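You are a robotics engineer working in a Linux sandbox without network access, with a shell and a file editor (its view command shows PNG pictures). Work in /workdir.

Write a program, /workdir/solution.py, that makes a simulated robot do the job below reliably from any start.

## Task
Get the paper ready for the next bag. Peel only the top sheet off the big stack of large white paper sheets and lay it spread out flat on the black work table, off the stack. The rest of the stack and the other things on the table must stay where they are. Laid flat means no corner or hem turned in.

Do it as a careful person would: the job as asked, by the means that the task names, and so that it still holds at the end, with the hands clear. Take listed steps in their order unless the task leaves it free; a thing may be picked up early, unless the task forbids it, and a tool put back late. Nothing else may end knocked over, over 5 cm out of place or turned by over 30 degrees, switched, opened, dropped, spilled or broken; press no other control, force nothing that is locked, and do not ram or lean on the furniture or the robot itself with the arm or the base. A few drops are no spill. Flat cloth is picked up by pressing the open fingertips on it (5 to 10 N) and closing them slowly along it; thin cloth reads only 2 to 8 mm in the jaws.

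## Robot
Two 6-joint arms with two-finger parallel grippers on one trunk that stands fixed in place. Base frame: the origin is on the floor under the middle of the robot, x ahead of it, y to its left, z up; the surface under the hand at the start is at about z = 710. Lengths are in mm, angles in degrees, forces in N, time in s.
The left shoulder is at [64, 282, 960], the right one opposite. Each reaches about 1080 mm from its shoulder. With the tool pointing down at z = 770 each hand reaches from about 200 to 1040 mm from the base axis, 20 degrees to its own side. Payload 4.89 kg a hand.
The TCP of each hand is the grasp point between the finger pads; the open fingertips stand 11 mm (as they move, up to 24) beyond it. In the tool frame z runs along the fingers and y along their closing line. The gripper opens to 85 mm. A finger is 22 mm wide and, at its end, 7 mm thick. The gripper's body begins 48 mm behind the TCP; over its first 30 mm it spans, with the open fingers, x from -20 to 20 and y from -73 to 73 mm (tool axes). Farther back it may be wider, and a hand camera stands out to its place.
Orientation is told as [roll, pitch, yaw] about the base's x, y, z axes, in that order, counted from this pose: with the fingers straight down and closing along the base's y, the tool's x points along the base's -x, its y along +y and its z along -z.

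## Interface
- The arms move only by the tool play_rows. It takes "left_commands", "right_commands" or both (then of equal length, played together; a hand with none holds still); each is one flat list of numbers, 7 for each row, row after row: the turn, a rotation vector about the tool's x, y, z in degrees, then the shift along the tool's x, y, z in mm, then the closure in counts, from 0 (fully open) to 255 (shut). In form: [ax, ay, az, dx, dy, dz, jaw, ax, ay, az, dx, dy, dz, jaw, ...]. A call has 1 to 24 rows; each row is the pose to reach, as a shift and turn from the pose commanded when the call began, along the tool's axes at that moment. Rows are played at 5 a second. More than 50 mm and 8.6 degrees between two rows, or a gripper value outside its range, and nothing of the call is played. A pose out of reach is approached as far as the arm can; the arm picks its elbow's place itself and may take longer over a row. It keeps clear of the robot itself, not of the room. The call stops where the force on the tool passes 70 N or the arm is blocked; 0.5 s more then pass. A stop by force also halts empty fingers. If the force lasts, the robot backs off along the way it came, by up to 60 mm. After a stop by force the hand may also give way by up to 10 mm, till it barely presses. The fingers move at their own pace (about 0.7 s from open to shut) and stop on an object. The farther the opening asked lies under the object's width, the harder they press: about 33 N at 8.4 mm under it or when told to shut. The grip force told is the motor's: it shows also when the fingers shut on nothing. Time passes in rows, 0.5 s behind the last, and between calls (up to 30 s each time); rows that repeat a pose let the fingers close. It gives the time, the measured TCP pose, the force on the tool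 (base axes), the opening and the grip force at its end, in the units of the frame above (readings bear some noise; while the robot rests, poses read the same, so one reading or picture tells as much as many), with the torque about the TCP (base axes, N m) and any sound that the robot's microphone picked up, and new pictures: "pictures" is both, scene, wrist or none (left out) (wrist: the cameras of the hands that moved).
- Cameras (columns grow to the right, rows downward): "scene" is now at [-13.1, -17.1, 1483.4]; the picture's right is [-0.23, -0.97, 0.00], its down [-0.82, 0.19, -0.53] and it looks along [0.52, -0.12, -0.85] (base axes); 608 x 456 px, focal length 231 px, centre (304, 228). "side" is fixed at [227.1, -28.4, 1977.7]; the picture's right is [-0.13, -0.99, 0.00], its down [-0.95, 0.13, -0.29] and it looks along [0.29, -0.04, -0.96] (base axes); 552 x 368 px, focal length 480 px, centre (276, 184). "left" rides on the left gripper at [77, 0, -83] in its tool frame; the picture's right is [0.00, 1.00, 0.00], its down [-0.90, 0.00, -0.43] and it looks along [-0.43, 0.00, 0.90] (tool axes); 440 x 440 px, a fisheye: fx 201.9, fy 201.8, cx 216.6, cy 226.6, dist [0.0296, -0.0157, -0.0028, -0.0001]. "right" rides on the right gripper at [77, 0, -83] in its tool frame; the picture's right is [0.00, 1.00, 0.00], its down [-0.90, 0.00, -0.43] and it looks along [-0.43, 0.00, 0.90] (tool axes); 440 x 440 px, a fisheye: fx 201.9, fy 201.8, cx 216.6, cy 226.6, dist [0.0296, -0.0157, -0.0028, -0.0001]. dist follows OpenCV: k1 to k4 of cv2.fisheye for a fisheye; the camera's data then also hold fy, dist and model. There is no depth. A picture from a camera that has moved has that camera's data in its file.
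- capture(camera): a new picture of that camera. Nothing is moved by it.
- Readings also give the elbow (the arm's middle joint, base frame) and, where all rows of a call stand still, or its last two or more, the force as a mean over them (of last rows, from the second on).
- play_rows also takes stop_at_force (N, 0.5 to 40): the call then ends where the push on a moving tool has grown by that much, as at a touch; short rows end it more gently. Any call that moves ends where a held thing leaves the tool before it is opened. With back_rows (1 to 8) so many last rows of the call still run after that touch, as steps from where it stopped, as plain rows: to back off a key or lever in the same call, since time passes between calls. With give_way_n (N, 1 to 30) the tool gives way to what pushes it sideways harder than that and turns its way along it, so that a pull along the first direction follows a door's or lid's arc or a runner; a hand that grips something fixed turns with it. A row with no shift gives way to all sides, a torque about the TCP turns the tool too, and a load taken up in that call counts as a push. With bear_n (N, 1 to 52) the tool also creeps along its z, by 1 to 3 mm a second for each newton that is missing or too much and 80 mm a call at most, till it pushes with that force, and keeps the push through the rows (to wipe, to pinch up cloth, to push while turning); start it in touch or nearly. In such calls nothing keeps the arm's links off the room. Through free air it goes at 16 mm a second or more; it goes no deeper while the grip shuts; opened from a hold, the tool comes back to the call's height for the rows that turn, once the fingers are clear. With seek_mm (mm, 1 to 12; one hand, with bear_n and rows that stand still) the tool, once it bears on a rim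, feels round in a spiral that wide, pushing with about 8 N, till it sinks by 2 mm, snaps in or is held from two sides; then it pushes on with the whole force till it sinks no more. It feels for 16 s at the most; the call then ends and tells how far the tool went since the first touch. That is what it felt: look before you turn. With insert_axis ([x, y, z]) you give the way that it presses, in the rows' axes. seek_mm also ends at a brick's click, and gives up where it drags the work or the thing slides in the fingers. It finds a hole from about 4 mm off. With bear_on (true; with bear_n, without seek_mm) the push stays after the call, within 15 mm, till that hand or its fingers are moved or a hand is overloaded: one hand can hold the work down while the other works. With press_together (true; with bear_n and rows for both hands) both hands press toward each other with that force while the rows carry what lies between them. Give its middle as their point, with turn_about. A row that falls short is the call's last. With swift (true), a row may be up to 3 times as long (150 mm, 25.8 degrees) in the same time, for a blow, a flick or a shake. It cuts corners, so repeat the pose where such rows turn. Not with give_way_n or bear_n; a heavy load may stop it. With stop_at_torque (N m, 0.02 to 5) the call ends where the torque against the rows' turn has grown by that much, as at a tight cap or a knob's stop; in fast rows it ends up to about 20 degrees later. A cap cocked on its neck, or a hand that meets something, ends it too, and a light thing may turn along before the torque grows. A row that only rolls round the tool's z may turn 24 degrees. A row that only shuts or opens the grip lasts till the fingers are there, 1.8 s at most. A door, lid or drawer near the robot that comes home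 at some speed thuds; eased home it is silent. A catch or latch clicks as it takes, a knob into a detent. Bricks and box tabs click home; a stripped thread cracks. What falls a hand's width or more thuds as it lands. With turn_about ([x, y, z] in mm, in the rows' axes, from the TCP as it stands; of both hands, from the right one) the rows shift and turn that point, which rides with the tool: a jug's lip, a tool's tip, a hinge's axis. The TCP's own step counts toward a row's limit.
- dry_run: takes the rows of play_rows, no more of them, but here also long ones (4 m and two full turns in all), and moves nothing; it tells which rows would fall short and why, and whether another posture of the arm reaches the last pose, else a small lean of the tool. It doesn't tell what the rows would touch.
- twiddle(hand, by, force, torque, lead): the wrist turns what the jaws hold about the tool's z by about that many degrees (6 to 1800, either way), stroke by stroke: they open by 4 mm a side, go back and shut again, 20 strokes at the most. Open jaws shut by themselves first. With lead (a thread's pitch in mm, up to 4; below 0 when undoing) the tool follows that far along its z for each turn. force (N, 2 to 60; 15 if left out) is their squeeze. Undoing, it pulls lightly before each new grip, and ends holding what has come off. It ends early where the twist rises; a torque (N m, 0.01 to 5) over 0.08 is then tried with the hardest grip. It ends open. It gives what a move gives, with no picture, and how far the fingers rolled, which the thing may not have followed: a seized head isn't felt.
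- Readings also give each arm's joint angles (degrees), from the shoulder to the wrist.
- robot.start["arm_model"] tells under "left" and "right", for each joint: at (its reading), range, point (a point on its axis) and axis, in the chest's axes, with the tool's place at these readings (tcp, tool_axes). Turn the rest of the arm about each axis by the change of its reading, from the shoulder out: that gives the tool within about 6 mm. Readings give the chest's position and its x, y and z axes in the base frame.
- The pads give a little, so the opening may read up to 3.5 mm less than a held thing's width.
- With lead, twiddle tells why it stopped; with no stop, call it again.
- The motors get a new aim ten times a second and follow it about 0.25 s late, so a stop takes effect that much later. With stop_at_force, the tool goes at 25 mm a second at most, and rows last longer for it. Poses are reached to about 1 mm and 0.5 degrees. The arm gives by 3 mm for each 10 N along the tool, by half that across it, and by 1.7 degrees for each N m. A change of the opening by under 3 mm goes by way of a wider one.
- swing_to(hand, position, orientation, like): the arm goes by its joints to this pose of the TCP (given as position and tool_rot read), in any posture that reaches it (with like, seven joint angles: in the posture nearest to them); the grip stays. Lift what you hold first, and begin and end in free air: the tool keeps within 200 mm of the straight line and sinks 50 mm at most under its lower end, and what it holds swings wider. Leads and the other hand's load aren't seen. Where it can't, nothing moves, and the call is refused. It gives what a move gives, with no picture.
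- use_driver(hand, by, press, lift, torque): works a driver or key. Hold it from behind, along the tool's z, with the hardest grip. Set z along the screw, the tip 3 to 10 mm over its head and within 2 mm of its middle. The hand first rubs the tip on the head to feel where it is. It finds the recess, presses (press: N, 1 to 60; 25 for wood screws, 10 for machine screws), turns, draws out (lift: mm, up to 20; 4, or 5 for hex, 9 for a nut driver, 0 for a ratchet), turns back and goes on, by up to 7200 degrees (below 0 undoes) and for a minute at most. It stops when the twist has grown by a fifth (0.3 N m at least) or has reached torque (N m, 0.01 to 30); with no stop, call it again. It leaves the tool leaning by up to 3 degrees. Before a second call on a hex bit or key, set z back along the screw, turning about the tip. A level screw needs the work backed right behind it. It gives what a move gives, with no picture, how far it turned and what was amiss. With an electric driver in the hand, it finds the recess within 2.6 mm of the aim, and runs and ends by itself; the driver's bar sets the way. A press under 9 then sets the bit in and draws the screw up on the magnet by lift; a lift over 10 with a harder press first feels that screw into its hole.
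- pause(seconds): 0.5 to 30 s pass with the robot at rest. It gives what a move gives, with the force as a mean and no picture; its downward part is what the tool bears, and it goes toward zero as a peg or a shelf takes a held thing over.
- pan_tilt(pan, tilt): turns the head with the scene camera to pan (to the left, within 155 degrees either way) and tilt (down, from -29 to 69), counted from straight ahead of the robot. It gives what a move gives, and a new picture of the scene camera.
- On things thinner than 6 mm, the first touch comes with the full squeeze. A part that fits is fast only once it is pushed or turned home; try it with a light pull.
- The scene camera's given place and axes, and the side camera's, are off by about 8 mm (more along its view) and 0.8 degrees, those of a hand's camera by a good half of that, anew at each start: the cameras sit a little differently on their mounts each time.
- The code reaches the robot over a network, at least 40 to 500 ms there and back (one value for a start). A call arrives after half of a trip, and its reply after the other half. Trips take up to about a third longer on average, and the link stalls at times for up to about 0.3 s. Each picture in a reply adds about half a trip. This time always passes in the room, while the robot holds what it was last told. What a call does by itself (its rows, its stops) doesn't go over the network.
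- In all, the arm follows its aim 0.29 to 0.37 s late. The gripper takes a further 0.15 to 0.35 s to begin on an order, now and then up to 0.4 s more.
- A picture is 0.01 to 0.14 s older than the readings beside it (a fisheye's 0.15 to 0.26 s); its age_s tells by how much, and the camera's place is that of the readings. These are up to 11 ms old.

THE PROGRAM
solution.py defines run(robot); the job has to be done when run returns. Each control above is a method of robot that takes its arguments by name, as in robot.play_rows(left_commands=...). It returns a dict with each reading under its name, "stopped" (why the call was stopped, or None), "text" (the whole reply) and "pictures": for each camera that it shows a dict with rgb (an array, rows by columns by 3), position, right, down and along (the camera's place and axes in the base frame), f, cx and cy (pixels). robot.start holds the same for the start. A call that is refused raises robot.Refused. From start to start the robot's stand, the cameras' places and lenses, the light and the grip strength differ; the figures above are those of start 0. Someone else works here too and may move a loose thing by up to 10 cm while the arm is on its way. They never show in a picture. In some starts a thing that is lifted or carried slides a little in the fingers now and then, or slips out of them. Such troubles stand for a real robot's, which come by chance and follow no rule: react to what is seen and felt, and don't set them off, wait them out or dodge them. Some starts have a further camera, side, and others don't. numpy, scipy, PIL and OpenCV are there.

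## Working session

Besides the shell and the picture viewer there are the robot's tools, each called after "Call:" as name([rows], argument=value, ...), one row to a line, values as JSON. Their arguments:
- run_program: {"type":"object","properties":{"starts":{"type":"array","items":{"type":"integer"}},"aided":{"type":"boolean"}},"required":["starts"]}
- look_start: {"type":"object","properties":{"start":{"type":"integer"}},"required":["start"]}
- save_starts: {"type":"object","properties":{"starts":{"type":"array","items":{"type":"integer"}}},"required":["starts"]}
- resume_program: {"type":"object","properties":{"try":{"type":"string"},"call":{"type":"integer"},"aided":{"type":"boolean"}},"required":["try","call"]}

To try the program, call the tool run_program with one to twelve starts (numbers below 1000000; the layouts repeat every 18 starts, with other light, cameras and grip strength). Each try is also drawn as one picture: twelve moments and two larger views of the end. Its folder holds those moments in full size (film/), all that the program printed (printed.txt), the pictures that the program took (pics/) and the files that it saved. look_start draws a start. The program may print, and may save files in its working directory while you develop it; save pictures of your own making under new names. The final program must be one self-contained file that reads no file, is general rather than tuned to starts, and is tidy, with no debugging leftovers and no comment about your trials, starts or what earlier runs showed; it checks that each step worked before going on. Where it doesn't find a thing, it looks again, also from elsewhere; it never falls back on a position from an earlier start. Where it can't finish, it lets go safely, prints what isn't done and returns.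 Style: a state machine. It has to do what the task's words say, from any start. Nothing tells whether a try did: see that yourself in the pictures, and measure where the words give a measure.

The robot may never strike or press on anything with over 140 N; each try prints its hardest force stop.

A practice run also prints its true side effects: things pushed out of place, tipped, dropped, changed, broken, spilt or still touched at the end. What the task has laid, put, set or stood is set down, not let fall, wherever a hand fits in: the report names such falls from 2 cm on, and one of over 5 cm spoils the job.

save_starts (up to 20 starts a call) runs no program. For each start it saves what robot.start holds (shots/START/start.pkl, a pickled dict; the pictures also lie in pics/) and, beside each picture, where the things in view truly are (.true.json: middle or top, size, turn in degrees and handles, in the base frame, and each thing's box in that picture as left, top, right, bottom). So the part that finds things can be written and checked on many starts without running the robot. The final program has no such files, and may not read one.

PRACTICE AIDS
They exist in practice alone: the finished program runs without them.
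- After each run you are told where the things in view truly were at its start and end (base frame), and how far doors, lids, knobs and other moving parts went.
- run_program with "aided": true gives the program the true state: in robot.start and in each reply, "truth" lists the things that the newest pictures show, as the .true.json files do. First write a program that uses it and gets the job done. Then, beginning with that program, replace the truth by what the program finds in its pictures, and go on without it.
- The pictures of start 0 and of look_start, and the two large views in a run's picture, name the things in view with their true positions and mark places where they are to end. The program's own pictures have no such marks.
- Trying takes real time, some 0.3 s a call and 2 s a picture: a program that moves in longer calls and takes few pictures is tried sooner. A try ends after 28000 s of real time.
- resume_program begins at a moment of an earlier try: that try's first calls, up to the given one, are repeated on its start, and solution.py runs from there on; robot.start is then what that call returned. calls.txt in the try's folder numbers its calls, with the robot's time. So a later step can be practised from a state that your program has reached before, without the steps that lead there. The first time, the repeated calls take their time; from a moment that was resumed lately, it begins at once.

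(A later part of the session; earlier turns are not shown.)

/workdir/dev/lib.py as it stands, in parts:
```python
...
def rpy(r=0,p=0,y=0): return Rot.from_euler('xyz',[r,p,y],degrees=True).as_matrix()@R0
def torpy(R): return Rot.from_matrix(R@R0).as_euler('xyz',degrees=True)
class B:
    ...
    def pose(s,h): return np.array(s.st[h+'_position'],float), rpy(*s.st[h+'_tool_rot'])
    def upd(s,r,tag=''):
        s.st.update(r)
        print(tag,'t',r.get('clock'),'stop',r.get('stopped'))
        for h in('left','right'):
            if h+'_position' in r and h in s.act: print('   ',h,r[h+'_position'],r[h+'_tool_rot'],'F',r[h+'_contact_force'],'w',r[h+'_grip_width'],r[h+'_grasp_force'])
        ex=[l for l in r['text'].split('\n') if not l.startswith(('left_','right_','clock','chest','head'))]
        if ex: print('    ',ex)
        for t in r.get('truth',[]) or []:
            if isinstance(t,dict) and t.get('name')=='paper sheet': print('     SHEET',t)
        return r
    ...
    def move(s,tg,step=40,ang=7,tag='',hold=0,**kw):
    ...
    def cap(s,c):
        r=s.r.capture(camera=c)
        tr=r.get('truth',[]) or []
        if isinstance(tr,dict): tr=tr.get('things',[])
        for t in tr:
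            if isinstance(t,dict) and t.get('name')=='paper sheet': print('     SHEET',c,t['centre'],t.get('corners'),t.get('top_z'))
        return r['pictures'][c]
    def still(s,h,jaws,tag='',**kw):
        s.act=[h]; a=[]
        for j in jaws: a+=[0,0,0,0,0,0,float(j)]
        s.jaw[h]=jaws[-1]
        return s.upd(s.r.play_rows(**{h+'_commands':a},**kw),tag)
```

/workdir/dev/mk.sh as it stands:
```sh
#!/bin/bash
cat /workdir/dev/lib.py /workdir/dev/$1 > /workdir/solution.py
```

```bash
cd /workdir; ls runs/002_start0 runs/002_start0/pics | head -70; grep -v "joints allow" runs/002_start0/printed.txt | cut -c1-220 | head -50
```

```text
runs/002_start0:
calls.txt
film
film.png
pics
printed.txt
solution.py

runs/002_start0/pics:
000_left.json
000_left.png
000_right.json
000_right.png
000_scene.json
000_scene.png
000_side.json
000_side.png
001_left.json
001_left.png
001_right.json
001_right.png
001_scene.json
001_scene.png
004_right.json
004_right.png
008_right.json
008_right.png
009_left.json
009_left.png
012_right.json
012_right.png
013_left.json
013_left.png
015_right.json
015_right.png
016_left.json
016_left.png
017_side.json
017_side.png
022_side.json
022_side.png
023_left.json
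023_left.png
025_side.json
025_side.png
026_left.json
026_left.png
030_side.json
030_side.png
031_left.json
031_left.png
<class 'list'>
above t 3.6 stop None
    left [724.4, 250.1, 799.3] [0.1, 0.0, 5.1] F [0.0, -1.3, 0.2] w 85.4 0.1
    right [599.9, -19.1, 859.5] [0.0, -34.7, 90.2] F [0.0, -0.3, 0.1] w 85.3 0.0
     SHEET {'name': 'paper sheet', 'centre': [848.0, 258.0, 747.0], 'corners': [[1017.0, 38.0, 747.0], [976.0, 504.0, 747.0], [679.0, 478.0, 747.0], [720.0, 12.0, 747.0]], 'top_z': 747.0}
touch t 7.1 stop stopped in row 13 (left hand): the force on the tool changed by as much as was asked; the commanded pose now lies on the row's line, as far along as the tool got
    left [725.7, 250.1, 758.0] [0.0, 0.0, 5.1] F [-0.3, -0.6, -0.4] w 85.4 0.4
     SHEET {'name': 'paper sheet', 'centre': [849.0, 258.0, 746.0], 'corners': [[1017.0, 38.0, 746.0], [977.0, 504.0, 746.0], [680.0, 478.0, 746.0], [721.0, 12.0, 746.0]], 'top_z': 746.0}
bear t 8.6 stop None
    left [725.8, 250.0, 757.8] [0.0, -0.1, 5.1] F [-1.3, 0.1, 6.0] w 85.5 0.2
     SHEET {'name': 'paper sheet', 'centre': [849.0, 258.0, 746.0], 'corners': [[1017.0, 38.0, 746.0], [977.0, 504.0, 746.0], [680.0, 478.0, 746.0], [721.0, 12.0, 746.0]], 'top_z': 746.0}
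     SHEET right [849.0, 258.0, 746.0] [[1017.0, 38.0, 746.0], [977.0, 504.0, 746.0], [680.0, 478.0, 746.0], [721.0, 12.0, 746.0]] 746.0
close1 t 14.5 stop None
    left [726.4, 250.3, 768.9] [0.0, -0.3, 5.1] F [-0.3, 0.1, 7.8] w 42.3 2.3
     SHEET {'name': 'paper sheet', 'centre': [844.0, 258.0, 752.0], 'corners': [[1006.0, 42.0, 746.0], [963.0, 501.0, 746.0], [669.0, 453.0, 746.0], [708.0, 34.0, 746.0]], 'top_z': 784.0}
     SHEET right [844.0, 258.0, 752.0] [[1006.0, 42.0, 746.0], [963.0, 501.0, 746.0], [669.0, 453.0, 746.0], [708.0, 34.0, 746.0]] 784.0
     SHEET left [844.0, 258.0, 752.0] [[1006.0, 42.0, 746.0], [963.0, 501.0, 746.0], [669.0, 453.0, 746.0], [708.0, 34.0, 746.0]] 784.0
close2 t 21.6 stop None
    left [725.7, 249.9, 770.8] [-0.2, -0.1, 5.1] F [-0.1, 0.4, 8.7] w 1.7 32.4
     SHEET {'name': 'paper sheet', 'centre': [839.0, 259.0, 759.0], 'corners': [[991.0, 47.0, 746.0], [957.0, 491.0, 746.0], [668.0, 434.0, 773.0], [707.0, 70.0, 818.0]], 'top_z': 818.0}
     SHEET right [839.0, 259.0, 759.0] [[991.0, 47.0, 746.0], [957.0, 491.0, 746.0], [668.0, 434.0, 773.0], [707.0, 70.0, 818.0]] 818.0
     SHEET left [839.0, 259.0, 759.0] [[991.0, 47.0, 746.0], [957.0, 491.0, 746.0], [668.0, 434.0, 773.0], [707.0, 70.0, 818.0]] 818.0
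lift t 23.7 stop None
    left [725.4, 249.9, 807.0] [0.3, 0.1, 4.6] F [0.8, -0.2, -0.5] w 1.7 32.8
     SHEET {'name': 'paper sheet', 'centre': [835.0, 263.0, 762.0], 'corners': [[993.0, 58.0, 746.0], [942.0, 499.0, 746.0], [654.0, 424.0, 746.0], [695.0, 63.0, 746.0]], 'top_z': 822.0}
     SHEET right [835.0, 263.0, 762.0] [[993.0, 58.0, 746.0], [942.0, 499.0, 746.0], [654.0, 424.0, 746.0], [695.0, 63.0, 746.0]] 822.0
     SHEET left [835.0, 263.0, 762.0] [[993.0, 58.0, 746.0], [942.0, 499.0, 746.0], [654.0, 424.0, 746.0], [695.0, 63.0, 746.0]] 821.0
     SHEET side [835.0, 263.0, 762.0] [[993.0, 58.0, 746.0], [942.0, 499.0, 746.0], [654.0, 424.0, 746.0], [695.0, 63.0, 746.0]] 821.0
away t 27.8 stop None
    right [620.5, -291.2, 960.1] [0.1, 0.1, 0.0] F [0.8, 0.1, 0.1] w 85.3 0.0
     SHEET {'name': 'paper sheet', 'centre': [835.0, 263.0, 762.0], 'corners': [[993.0, 58.0, 746.0], [942.0, 499.0, 746.0], [654.0, 424.0, 746.0], [695.0, 63.0, 746.0]], 'top_z': 821.0}
drag t 33.0 stop None
    left [299.9, 248.7, 780.7] [-0.3, 0.0, 5.1] F [-0.1, -0.1, -0.4] w 1.7 32.8
     SHEET {'name': 'paper sheet', 'centre': [410.0, 263.0, 731.0], 'corners': [[570.0, 63.0, 711.0], [513.0, 499.0, 710.0], [226.0, 418.0, 710.0], [272.0, 64.0, 710.0]], 'top_z': 795.0}
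     SHEET side [410.0, 263.0, 731.0] [[570.0, 63.0, 711.0], [513.0, 499.0, 710.0], [226.0, 418.0, 710.0], [272.0, 64.0, 710.0]] 795.0
     SHEET left [410.0, 263.0, 731.0] [[570.0, 63.0, 711.0], [513.0, 499.0, 710.0], [226.0, 418.0, 710.0], [272.0, 64.0, 710.0]] 795.0
down t 35.9 stop None
    left [300.4, 249.7, 736.4] [0.2, -0.1, 5.1] F [-0.4, 1.0, 0.2] w 1.7 33.9
     SHEET {'name': 'paper sheet', 'centre': [412.0, 259.0, 724.0], 'corners': [[566.0, 48.0, 711.0], [530.0, 493.0, 710.0], [240.0, 434.0, 736.0], [276.0, 63.0, 760.0]], 'top_z': 767.0}
     SHEET side [412.0, 259.0, 724.0] [[566.0, 48.0, 711.0], [530.0, 493.0, 710.0], [241.0, 433.0, 741.0], [277.0, 64.0, 763.0]] 767.0
     SHEET left [412.0, 259.0, 724.0] [[566.0, 48.0, 711.0], [530.0, 492.0, 710.0], [241.0, 434.0, 740.0], [277.0, 64.0, 762.0]] 767.0
open t 41.6 stop None
    left [300.4, 249.7, 735.9] [0.2, -0.2, 5.1] F [1.4, -0.5, 0.8] w 85.4 0.1
     SHEET {'name': 'paper sheet', 'centre': [417.0, 266.0, 719.0], 'corners': [[582.0, 49.0, 711.0], [536.0, 511.0, 710.0], [244.0, 465.0, 726.0], [286.0, 37.0, 731.0]], 'top_z': 749.0}
up t 44.1 stop None
    left [300.1, 250.4, 900.0] [-0.3, 0.1, 5.1] F [0.5, -0.2, 0.2] w 85.4 0.1
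     SHEET {'name': 'paper sheet', 'centre': [417.0, 266.0, 719.0], 'corners': [[582.0, 49.0, 711.0], [536.0, 511.0, 710.0], [244.0, 465.0, 726.0], [286.0, 37.0, 731.0]], 'top_z': 749.0}
     SHEET side [417.0, 266.0, 719.0] [[582.0, 49.0, 711.0], [536.0, 511.0, 710.0], [244.0, 465.0, 726.0], [286.0, 37.0, 731.0]] 749.0
     SHEET left [417.0, 266.0, 719.0] [[582.0, 49.0, 711.0], [536.0, 511.0, 710.0], [244.0, 465.0, 726.0], [286.0, 37.0, 731.0]] 749.0
```

View /workdir/runs/002_start0/film.png

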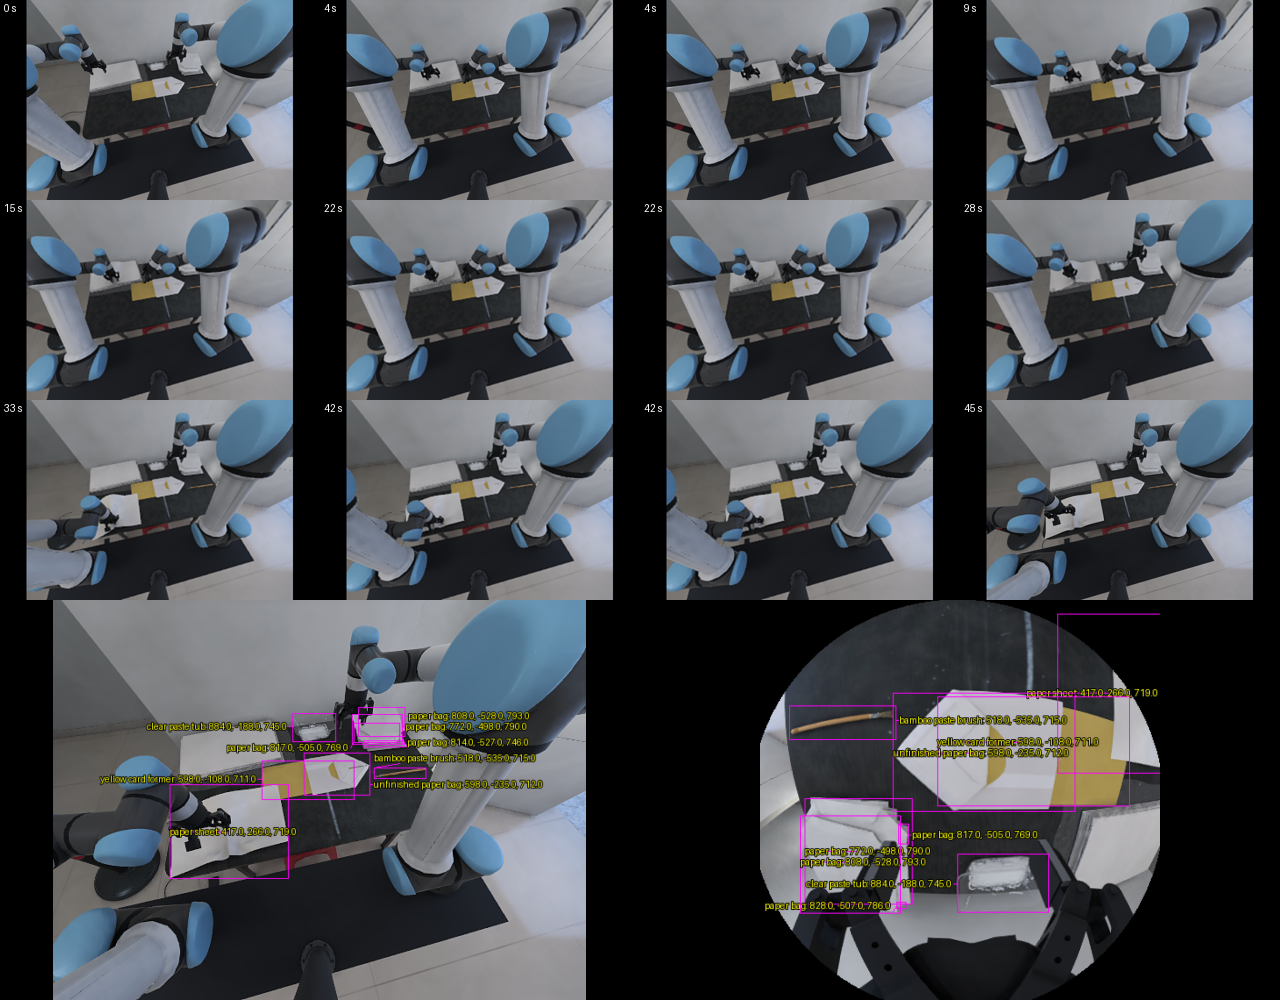

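```bash
cd /workdir; cat > dev/mont.py <<'E'
import sys,cv2,numpy as np,glob,os
d=sys.argv[1]; names=sys.argv[2].split(',') if len(sys.argv)>2 and sys.argv[2]!='all' else [os.path.basename(f)[:-4] for f in sorted(glob.glob(d+'/pics/*.png')) if not os.path.basename(f).startswith('000')]
H=int(sys.argv[3]) if len(sys.argv)>3 else 440
W=1760
rows=[[]];w=0
for n in names:
    f=glob.glob(f'{d}/pics/{n}*.png')[0]
    a=cv2.imread(f); a=cv2.resize(a,None,fx=H/a.shape[0],fy=H/a.shape[0],interpolation=cv2.INTER_AREA if H<a.shape[0] else cv2.INTER_CUBIC)
    cv2.putText(a,os.path.basename(f)[:-4],(3,14),0,0.5,(0,255,255),1)
    if w+a.shape[1]>W: rows.append([]);w=0
    rows[-1].append(a);w+=a.shape[1]
W=max(sum(a.shape[1] for a in r) for r in rows)
o=[]
for r in rows:
    a=np.hstack(r); o.append(np.pad(a,((0,0),(0,W-a.shape[1]),(0,0))))
cv2.imwrite('/workdir/v1.png',np.vstack(o))
E
python3 dev/mont.py runs/002_start0 008,009,012,013,015,016,023,026,031,030
```

```text
(no output)
```

View /workdir/v1.png

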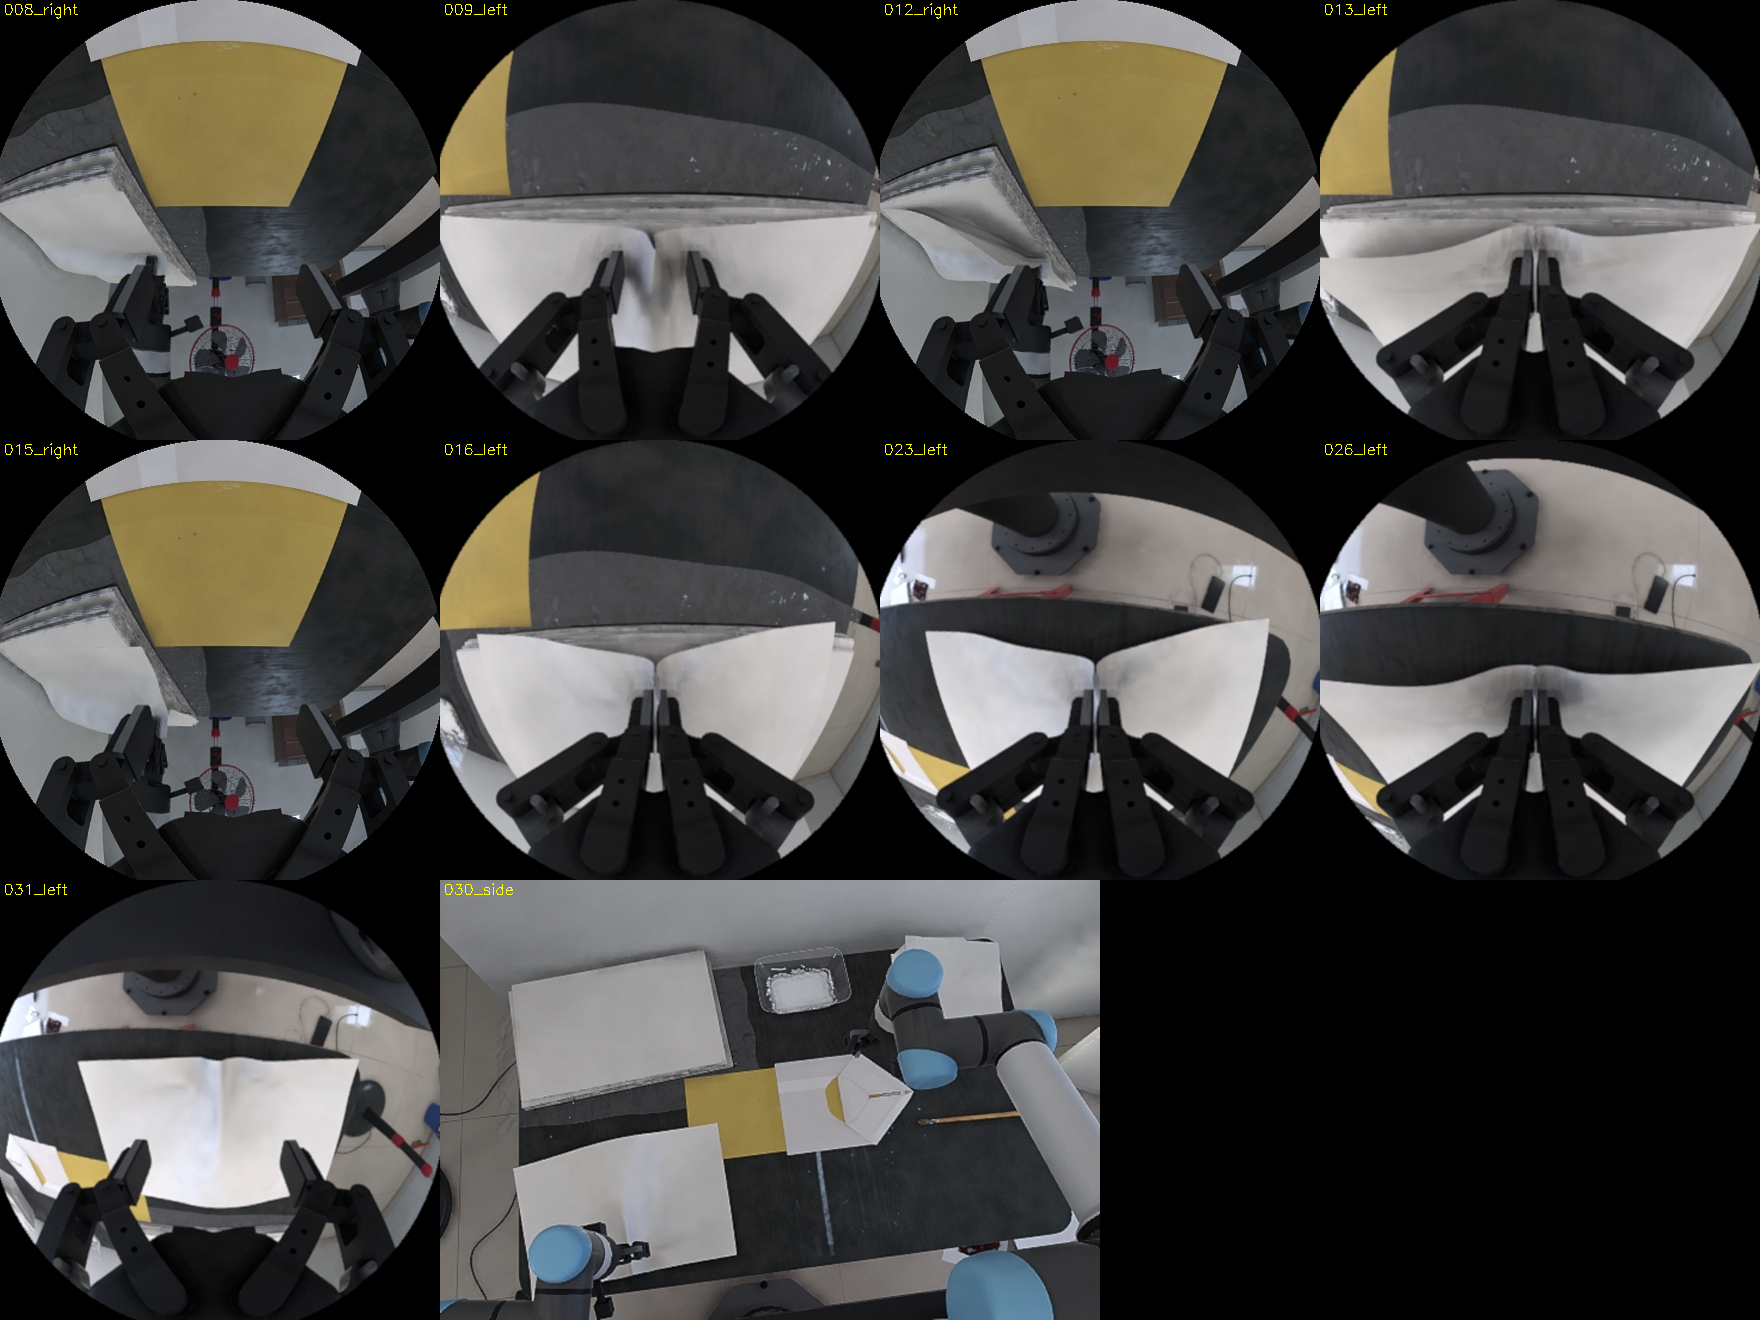

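```bash
cd /workdir; cat > dev/fit.py <<'E'
import numpy as np,cv2
def rect(c,w,h,a):
    u=np.array([np.cos(a),np.sin(a)]);v=np.array([-u[1],u[0]])
    return np.float32([c+u*w/2*i+v*h/2*j for i,j in((1,1),(-1,1),(-1,-1),(1,-1))])
r=40
T=[]
for cx,cy,a0 in((967-r,480-r,0),(250.5+r,480-r,90),(250.5+r,-680+r,180),(967-r,-680+r,270)):
    T+=[(cx+r*np.cos(np.radians(a0+k)),cy+r*np.sin(np.radians(a0+k))) for k in range(0,91,15)]
T=np.float32(T); card=rect(np.array([598,-108]),201,445,0); stack=rect(np.array([838,258]),298+30,468+30,np.radians(5.5))
wrap=np.float32([[988,-51],[927,572],[624,550],[626,-64]])
ar=lambda a,b:cv2.intersectConvexConvex(a,b)[0]
for a in range(-90,90,5):
    best=[None,None]
    for x in range(380,520,3):
        for y in range(150,340,3):
            S=rect(np.array([x,y]),298,468,np.radians(a))
            if ar(S,stack)>0: continue
            off=298*468-ar(S,T); c=ar(S,card)
            for k,w in enumerate((1,1000)):
                s=max(off-5,0)*w+c
                if best[k] is None or s<best[k][0]: best[k]=(s,x,y,round(off/1394.6,2),round(c/1394.6,2),round(ar(S,wrap)/1394.6,1))
    print(a,[b and b[1:] for b in best])
E
python3 dev/fit.py
cat > dev/cam.py <<'E'
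import numpy as np,cv2,json
def load(f):
    d=json.load(open(f+'.json')); d['rgb']=cv2.imread(f+'.png')[...,::-1].copy(); return d
def project(c,P):
    P=np.asarray(P,float); A=np.array([c['right'],c['down'],c['along']]); q=(P-c['position'])@A.T
    if c.get('model')=='fisheye':
        r=np.hypot(q[...,0],q[...,1])+1e-9; t=np.arctan2(r,q[...,2]); k=c['dist']
        s=t*(1+k[0]*t**2+k[1]*t**4+k[2]*t**6+k[3]*t**8)/r
        return np.stack([c['cx']+c['f']*s*q[...,0],c['cy']+c['fy']*s*q[...,1]],-1)
    return np.stack([c['cx']+c['f']*q[...,0]/q[...,2],c['cy']+c['f']*q[...,1]/q[...,2]],-1)
def ray(c,uv):
    uv=np.asarray(uv,float); A=np.array([c['right'],c['down'],c['along']])
    x=(uv[...,0]-c['cx'])/c['f']; y=(uv[...,1]-c['cy'])/c.get('fy',c['f'])
    if c.get('model')=='fisheye':
        d=np.hypot(x,y)+1e-9; t=d.copy(); k=c['dist']
        for _ in range(10): t=d/(1+k[0]*t**2+k[1]*t**4+k[2]*t**6+k[3]*t**8)
        q=np.stack([np.sin(t)*x/d,np.sin(t)*y/d,np.cos(t)],-1)
    else:
        q=np.stack([x,y,np.ones_like(x)],-1); q/=np.linalg.norm(q,axis=-1,keepdims=True)
    return q@A
def onz(c,uv,z):
    r=ray(c,uv); return np.array(c['position'])+r*((z-c['position'][2])/r[...,2])[...,None]
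E
cd dev; python3 -c "
from cam import *
c=load('../shots/0/pics/000_left'); print('fan base',onz(c,[372,160],40))
c=load('../runs/002_start0/pics/008_right'); r=ray(c,[[231,362],[190,360],[255,360],[220,325],[216,295]]); print(c['position']); print(c['position']+r*((1000-c['position'][1])/r[:,1])[:,None])
"
```

```text
-90 [(422, 264, 13.36, 0.0, 6.6), (434, 162, 10.79, 12.41, 9.1)]
-85 [(437, 255, 10.0, 0.06, 9.7), (446, 162, 8.07, 12.22, 11.6)]
-80 [(428, 249, 11.49, 0.04, 7.3), (437, 153, 9.54, 11.63, 9.2)]
-75 [(419, 231, 12.73, 0.37, 4.9), (425, 171, 11.4, 7.18, 6.0)]
-70 [(410, 237, 13.73, 0.02, 3.5), (416, 174, 12.37, 4.74, 4.2)]
-65 [(404, 231, 13.83, 0.01, 2.7), (410, 171, 12.5, 3.46, 3.4)]
-60 [(401, 219, 13.28, 0.09, 2.3), (407, 156, 12.05, 3.81, 2.9)]
-55 [(398, 225, 12.83, 0.0, 1.9), (404, 162, 11.67, 2.43, 2.4)]
-50 [(401, 192, 11.29, 0.55, 1.9), (404, 159, 10.75, 2.19, 2.1)]
-45 [(401, 210, 10.38, 0.13, 1.6), (407, 150, 9.37, 2.57, 2.0)]
-40 [(407, 192, 8.5, 0.65, 1.6), (410, 159, 8.04, 2.07, 1.8)]
-35 [(410, 213, 7.22, 0.33, 1.3), (416, 159, 6.29, 2.45, 1.7)]
-30 [(419, 213, 5.06, 0.84, 1.3), (425, 150, 4.24, 3.88, 1.8)]
-25 [(428, 222, 3.25, 1.54, 1.3), (434, 162, 2.38, 4.77, 1.7)]
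-20 [(428, 225, 2.3, 2.35, 0.6), (446, 162, 0.67, 7.86, 1.9)]
-15 [(416, 225, 2.31, 2.49, 0.0), (455, 213, 0.0, 7.36, 1.7)]
-10 [(416, 231, 1.12, 3.66, 0.0), (437, 222, 0.0, 6.13, 0.0)]
-5 [(410, 237, 0.4, 4.02, 0.0), (419, 234, 0.0, 4.92, 0.0)]
0 [(401, 246, 0.22, 3.86, 0.0), (404, 228, 0.0, 4.8, 0.0)]
5 [(410, 240, 0.55, 5.44, 0.0), (422, 234, 0.0, 6.69, 0.0)]
10 [(422, 240, 1.09, 6.74, 0.0), (437, 222, 0.0, 9.25, 0.0)]
15 [(431, 246, 2.17, 7.07, 0.1), (455, 216, 0.0, 11.8, 1.7)]
20 [(443, 261, 3.85, 6.17, 1.6), (470, 210, 0.0, 14.27, 4.7)]
25 [(452, 270, 4.94, 5.1, 3.4), (464, 150, 0.39, 20.89, 4.9)]
30 [(437, 267, 6.34, 4.25, 2.8), (449, 159, 1.87, 18.48, 4.0)]
35 [(425, 261, 7.68, 4.0, 2.4), (437, 156, 3.71, 17.66, 3.5)]
40 [(416, 258, 9.19, 3.74, 2.2), (425, 171, 5.9, 14.59, 3.0)]
45 [(407, 258, 11.08, 3.37, 2.0), (416, 177, 7.95, 12.53, 2.7)]
50 [(401, 258, 12.61, 3.35, 1.9), (410, 171, 9.72, 12.43, 2.6)]
55 [(398, 249, 13.34, 4.3, 1.9), (407, 156, 11.11, 13.94, 2.6)]
60 [(395, 255, 15.18, 4.11, 1.8), (404, 162, 12.66, 12.84, 2.6)]
65 [(392, 285, 17.86, 2.34, 1.7), (404, 159, 13.83, 13.04, 2.7)]
70 [(392, 297, 18.8, 1.37, 1.6), (407, 150, 14.41, 14.02, 3.1)]
75 [(395, 303, 18.63, 0.37, 1.7), (410, 159, 14.72, 12.97, 3.5)]
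80 [(404, 285, 16.74, 0.6, 2.6), (416, 159, 14.09, 12.94, 4.6)]
85 [(413, 276, 15.15, 0.22, 4.5), (425, 150, 12.57, 13.99, 7.0)]
fan base [ 616.43835532 1206.44086226   40.        ]
[600.7, -128.8, 885.2]
[[ 527.3927654  1000.         1052.30237089]
 [ 741.24699534 1000.         1043.97802013]
 [ 400.71957748 1000.         1047.81208642]
 [ 584.22918067 1000.          847.13876418]
 [ 605.84311961 1000.          679.17012043]]
```

```bash
cd /workdir; cat >> dev/lib.py <<'E'
def edge_pose(heading,tilt,cam):
    h=np.radians(heading);t=np.radians(tilt)
    z=np.array([np.cos(h)*np.cos(t),np.sin(h)*np.cos(t),-np.sin(t)])
    x=cam*np.array([-np.sin(h),np.cos(h),0.])
    return np.column_stack([x,np.cross(z,x),z])
def dry(b,h,seq):
    w=[]; p0,Ra=b.pose(h)
    for p,R in seq: w.append((np.array(p,float),R,0))
    r=b.r.dry_run(**{h+'_commands':b.rows(h,w)})
    print('DRY',h,r['text'][:600])
E
cat > dev/e2.py <<'E'
def run(robot):
    b=B(robot)
    for hd in (90,70,50):
      for tilt in (25,35):
        R=edge_pose(hd,tilt,1)
        print(hd,tilt,torpy(R).round())
        dry(b,'right',[([660,-60,850],R),([680,-10,750],R),([680,30,750],R),([480,30,770],R),([275,25,770],R),([275,25,730],R),([275,-30,735],R)])
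    for hd in (-90,-70):
        R=edge_pose(hd,35,-1)
        print(hd,tilt,torpy(R).round())
        dry(b,'left',[([640,500,850],R),([640,500,750],R),([640,460,750],R),([480,450,770],R),([275,450,770],R),([275,450,730],R),([275,500,735],R)])
    R=edge_pose(0,35,1)
    dry(b,'left',[([620,250,850],R),([660,250,750],R)]+[([x,250,750],R) for x in range(600,250,-30)])
    R=rpy(0,0,5); u=np.array([np.cos(np.radians(5)),np.sin(np.radians(5)),0])
    p=np.array([699.5,245,775.])+u*85
    b.move({'left':(p,R,0)},tag='above',pictures='wrist')
    b.move({'left':(p-[0,0,25],R,0)},step=4,tag='touch',stop_at_force=2)
    b.still('left',[0]*3,tag='bear',bear_n=3)
    p,_=b.pose('left')
    b.move({'left':(p-u*60,R,0)},step=6,tag='slide',bear_n=3,pictures='wrist')
    p,_=b.pose('left')
    b.move({'left':(p+[-40,0,160],R,0)},step=30,tag='up',pictures='wrist')
    b.cap('side')
E
dev/mk.sh e2.py
```

```text
(no output)
```

Call:
run_program(starts=[0], aided=true)

```text
start 0: the program ran to its end; ended at 12 s after 15 calls; force stops 0; side effects: none; picture: runs/003_start0/film.png
truly, at the start (base frame, mm): paper sheet middle [848.0, 258.0, 747.0]; black work table top [609.0, -100.0, 710.0], turned -90.0 degrees; unfinished paper bag middle [598.0, -235.0, 712.0]; clear plastic wrap middle [742.0, 261.0, 707.0]; wad of paper middle [841.0, 263.0, 737.0], turned -84.0 degrees; wad of paper middle [847.0, 257.0, 743.0], turned -85.0 degrees; wad of paper middle [844.0, 257.0, 730.0], turned -85.0 degrees; wad of paper middle [839.0, 262.0, 723.0], turned -84.0 degrees; wrapped wad of paper middle [842.0, 244.0, 714.0], turned -85.0 degrees; paper bag middle [772.0, -498.0, 790.0]; yellow card former middle [598.0, -108.0, 711.0], turned 0.0 degrees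; paper bag middle [828.0, -507.0, 786.0], turned 83.0 degrees; paper bag middle [817.0, -505.0, 769.0], turned 81.0 degrees; paper bag middle [808.0, -528.0, 793.0]; paper bag middle [825.0, -513.0, 780.0], turned 84.0 degrees; paper bag middle [829.0, -512.0, 774.0], turned 83.0 degrees
truly, at the end (base frame, mm): paper sheet middle [788.0, 252.0, 745.0]; black work table top [609.0, -100.0, 710.0], turned -90.0 degrees; clear plastic wrap middle [742.0, 261.0, 707.0]; wad of paper middle [847.0, 257.0, 743.0], turned -85.0 degrees; wad of paper middle [841.0, 263.0, 737.0], turned -84.0 degrees; wad of paper middle [844.0, 257.0, 730.0], turned -85.0 degrees; wad of paper middle [839.0, 262.0, 723.0], turned -84.0 degrees; wrapped wad of paper middle [842.0, 244.0, 714.0], turned -85.0 degrees; unfinished paper bag middle [598.0, -235.0, 712.0]; paper bag middle [772.0, -498.0, 790.0]; yellow card former middle [598.0, -108.0, 711.0], turned 0.0 degrees; paper bag middle [828.0, -507.0, 786.0], turned 83.0 degrees; paper bag middle [817.0, -505.0, 769.0], turned 81.0 degrees; paper bag middle [808.0, -528.0, 793.0]; clear paste tub middle [884.0, -188.0, 745.0], turned -88.0 degrees; paper bag middle [820.0, -517.0, 758.0], turned 82.0 degrees
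ould fall short: row 8, 9, 10, 11, 12, 13, 14 (row 8: the arm would meet the robot's body; short by 27.0 mm and 0.0 degrees; no clear posture reaches the last pose from here; it does with the tool turned by [0.0, 30.0, 0.0] degrees about the base axes)
above t 3.4 stop None
    left [784.3, 251.8, 774.8] [0.0, 0.1, 4.9] F [0.1, -1.3, 0.2] w 85.4 0.1
     ["left joints allow a turn about the tool's z of: [180.0, -160.0]"]
     SHEET {'name': 'paper sheet', 'centre': [848.0, 258.0, 747.0], 'corners': [[1017.0, 38.0, 747.0], [976.0, 504.0, 747.0], [679.0, 478.0, 747.0], [720.0, 12.0, 747.0]], 'top_z': 747.0}
touch t 5.5 stop stopped in row 7 (left hand): the force on the tool changed by as much as was asked; the commanded pose now lies on the row's line, as far along as the tool got
    left [784.5, 253.1, 757.6] [0.0, 0.0, 4.9] F [0.5, 0.0, 0.3] w 85.4 0.4
     ["left joints allow a turn about the tool's z of: [180.0, -160.0]", "stopped in row 7 (left hand): the force on the tool changed by as much as was asked; the commanded pose now lies on the row's line, as far along as the tool got"]
     SHEET {'name': 'paper sheet', 'centre': [848.0, 258.0, 746.0], 'corners': [[1017.0, 38.0, 746.0], [976.0, 504.0, 746.0], [679.0, 478.0, 746.0], [720.0, 12.0, 746.0]], 'top_z': 746.0}
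bear t 6.8 stop None
    left [784.5, 253.1, 757.5] [0.0, 0.0, 4.9] F [-2.1, 1.0, 4.8] w 85.4 0.0
     ["left joints allow a turn about the tool's z of: [180.0, -160.0]"]
     SHEET {'name': 'paper sheet', 'centre': [848.0, 258.0, 746.0], 'corners': [[1017.0, 38.0, 746.0], [976.0, 504.0, 746.0], [679.0, 478.0, 746.0], [720.0, 12.0, 746.0]], 'top_z': 746.0}
slide t 9.5 stop None
    left [724.4, 247.0, 757.6] [0.0, -0.1, 5.3] F [1.0, 0.9, 2.1] w 85.4 0.4
     ["left joints allow a turn about the tool's z of: [180.0, -160.0]"]
     SHEET {'name': 'paper sheet', 'centre': [788.0, 252.0, 745.0], 'corners': [[959.0, 34.0, 746.0], [914.0, 500.0, 746.0], [619.0, 471.0, 735.0], [663.0, 5.0, 738.0]], 'top_z': 747.0}
up t 11.5 stop None
    left [683.5, 247.6, 915.7] [0.1, 0.1, 4.9] F [0.2, -0.6, -0.7] w 85.4 0.1
     ["left joints allow a turn about the tool's z of: [180.0, -160.0]"]
     SHEET {'name': 'paper sheet', 'centre': [788.0, 252.0, 745.0], 'corners': [[958.0, 34.0, 746.0], [914.0, 499.0, 746.0], [618.0, 471.0, 734.0], [662.0, 5.0, 738.0]], 'top_z': 747.0}
     SHEET side [788.0, 252.0, 745.0] [[958.0, 34.0, 746.0], [914.0, 499.0, 746.0], [618.0, 471.0, 734.0], [662.0, 5.0, 738.0]] 747.0
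```

```bash
cd /workdir; grep -v "joints allow" runs/003_start0/printed.txt | cut -c1-420 | head -30;python3 dev/mont.py runs/003_start0 all 520
```

```text
90 25 [65.  0.  0.]
DRY right right hand would fall short: row 5, 6, 7 (row 5: the arm would meet the robot's body; short by 25.0 mm and 0.0 degrees; no clear posture reaches the last pose from here; it does with the tool turned by [-15.0, 0.0, 0.0] degrees about the base axes)
90 35 [55.  0.  0.]
DRY right right hand would fall short: row 6, 7 (row 6: the arm would meet the robot's body; short by 34.0 mm and 0.0 degrees; no clear posture reaches the last pose from here; it does with the tool turned by [-15.0, 0.0, 0.0] degrees about the base axes)
70 25 [ 65.   0. -20.]
DRY right right hand would fall short: row 5, 6, 7 (row 5: the arm would meet the robot's body; short by 70.0 mm and 0.0 degrees; no clear posture reaches the last pose from here; it does with the tool turned by [-28.0, 10.0, 0.0] degrees about the base axes)
70 35 [ 55.   0. -20.]
DRY right right hand would fall short: row 5, 6, 7 (row 5: the arm would meet the robot's body; short by 64.0 mm and 0.0 degrees; no clear posture reaches the last pose from here; it does with the tool turned by [-14.0, 5.0, 0.0] degrees about the base axes)
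50 25 [ 65.   0. -40.]
DRY right right hand would fall short: row 5, 6, 7 (row 5: the arm would meet the robot's body; short by 117.0 mm and 0.0 degrees; no clear posture reaches the last pose from here; it does with the tool turned by [-23.0, 19.0, 0.0] degrees about the base axes)
50 35 [ 55.   0. -40.]
DRY right right hand would fall short: row 5, 6, 7 (row 5: the arm would meet the robot's body; short by 119.0 mm and 0.0 degrees; no clear posture reaches the last pose from here; it does with the tool turned by [-23.0, 19.0, 0.0] degrees about the base axes)
-90 35 [-55.   0.   0.]
DRY left every row is in reach
-70 35 [-55.   0.  20.]
DRY left left hand would fall short: row 6, 7 (row 6: the arm would meet the robot's body; short by 28.0 mm and 0.0 degrees; no clear posture reaches the last pose from here; it does with the tool turned by [-12.0, 2.0, -9.0] degrees about the base axes)
DRY left left hand would fall short: row 8, 9, 10, 11, 12, 13, 14 (row 8: the arm would meet the robot's body; short by 27.0 mm and 0.0 degrees; no clear posture reaches the last pose from here; it does with the tool turned by [0.0, 30.0, 0.0] degrees about the base axes)
above t 3.4 stop None
    left [784.3, 251.8, 774.8] [0.0, 0.1, 4.9] F [0.1, -1.3, 0.2] w 85.4 0.1
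     SHEET {'name': 'paper sheet', 'centre': [848.0, 258.0, 747.0], 'corners': [[1017.0, 38.0, 747.0], [976.0, 504.0, 747.0], [679.0, 478.0, 747.0], [720.0, 12.0, 747.0]], 'top_z': 747.0}
touch t 5.5 stop stopped in row 7 (left hand): the force on the tool changed by as much as was asked; the commanded pose now lies on the row's line, as far along as the tool got
    left [784.5, 253.1, 757.6] [0.0, 0.0, 4.9] F [0.5, 0.0, 0.3] w 85.4 0.4
     SHEET {'name': 'paper sheet', 'centre': [848.0, 258.0, 746.0], 'corners': [[1017.0, 38.0, 746.0], [976.0, 504.0, 746.0], [679.0, 478.0, 746.0], [720.0, 12.0, 746.0]], 'top_z': 746.0}
bear t 6.8 stop None
    left [784.5, 253.1, 757.5] [0.0, 0.0, 4.9] F [-2.1, 1.0, 4.8] w 85.4 0.0
     SHEET {'name': 'paper sheet', 'centre': [848.0, 258.0, 746.0], 'corners': [[1017.0, 38.0, 746.0], [976.0, 504.0, 746.0], [679.0, 478.0, 746.0], [720.0, 12.0, 746.0]], 'top_z': 746.0}
slide t 9.5 stop None
    left [724.4, 247.0, 757.6] [0.0, -0.1, 5.3] F [1.0, 0.9, 2.1] w 85.4 0.4
     SHEET {'name': 'paper sheet', 'centre': [788.0, 252.0, 745.0], 'corners': [[959.0, 34.0, 746.0], [914.0, 500.0, 746.0], [619.0, 471.0, 735.0], [663.0, 5.0, 738.0]], 'top_z': 747.0}
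up t 11.5 stop None
```

View /workdir/v1.png

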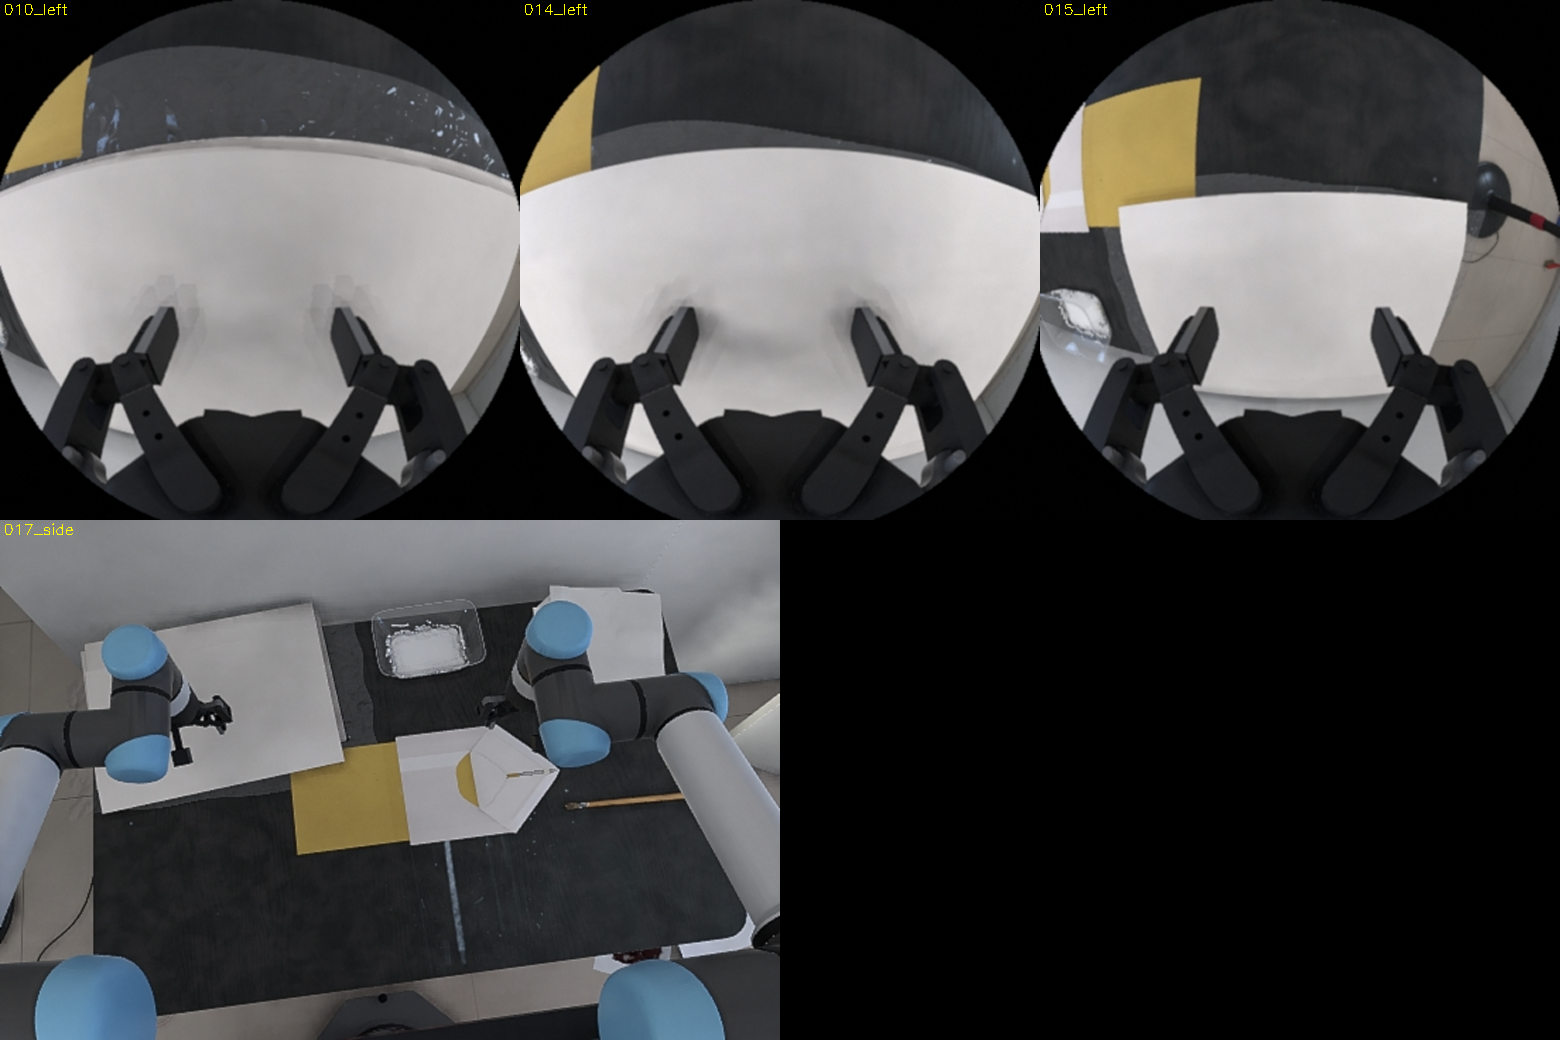

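```bash
cd /workdir; python3 - <<'E'
s=open('dev/lib.py').read()
s=s.replace("""print('     SHEET',t)""","""print('     SHEET',t['centre'],t['corners'],t['top_z'])""")
open('dev/lib.py','w').write(s)
E
cat > dev/e3.py <<'E'
def run(robot):
    b=B(robot)
    c=np.array([848,258,0.]); a=np.radians(5); v=np.array([-np.sin(a),np.cos(a),0]); Z=np.array([0,0,1.])
    R=rpy(0,0,5)
    p=c+v*(234-120)+Z*772
    b.move({'left':(p,R,0)},tag='above')
    b.move({'left':(p-[0,0,25],R,0)},step=4,tag='touch',stop_at_force=2)
    p,_=b.pose('left')
    b.move({'left':(p+v*50,R,0)},step=6,tag='slide',bear_n=3,pictures='wrist')
    e=c+v*284
    b.move({'left':(p+v*50+Z*60,R,0)},step=30,tag='up')
    G=rpy(-70,0,5)
    b.move({'left':(e+v*60+Z*830,G,160)},tag='turn',pictures='wrist')
    b.move({'left':(e+v*45+Z*750,G,160)},step=20,tag='pre',pictures='wrist')
    b.move({'left':(e-v*10+Z*750,G,160)},step=10,tag='in',pictures='wrist')
    b.move({'left':(e-v*12+Z*762,G,255)},step=2,tag='close',hold=3,pictures='wrist')
    G2=rpy(-62,0,5)
    b.move({'left':(e-v*18+Z*800,G2,255)},step=8,tag='lift',pictures='wrist')
    b.cap('side')
    b.move({'left':([680,480,800],rpy(-62,0,3),255)},step=15,tag='drag1',pictures='wrist')
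    b.cap('side')
    b.move({'left':([550,460,790],rpy(-62,0,1),255)},step=15,tag='drag2',pictures='wrist')
    b.cap('side')
    b.move({'left':([410,445,770],rpy(-62,0,0),255)},step=15,tag='drag3',pictures='wrist')
    b.cap('side')
    b.move({'left':([410,457,738],rpy(-70,0,0),255)},step=6,tag='down',pictures='wrist')
    b.move({'left':([410,457,738],rpy(-70,0,0),210)},tag='open',hold=2)
    b.move({'left':([410,510,738],rpy(-70,0,0),210)},step=8,tag='out',pictures='wrist')
    b.move({'left':([410,510,900],rpy(-40,0,0),0)},tag='up',pictures='both')
    b.cap('side')
E
dev/mk.sh e3.py
```

```text
(no output)
```

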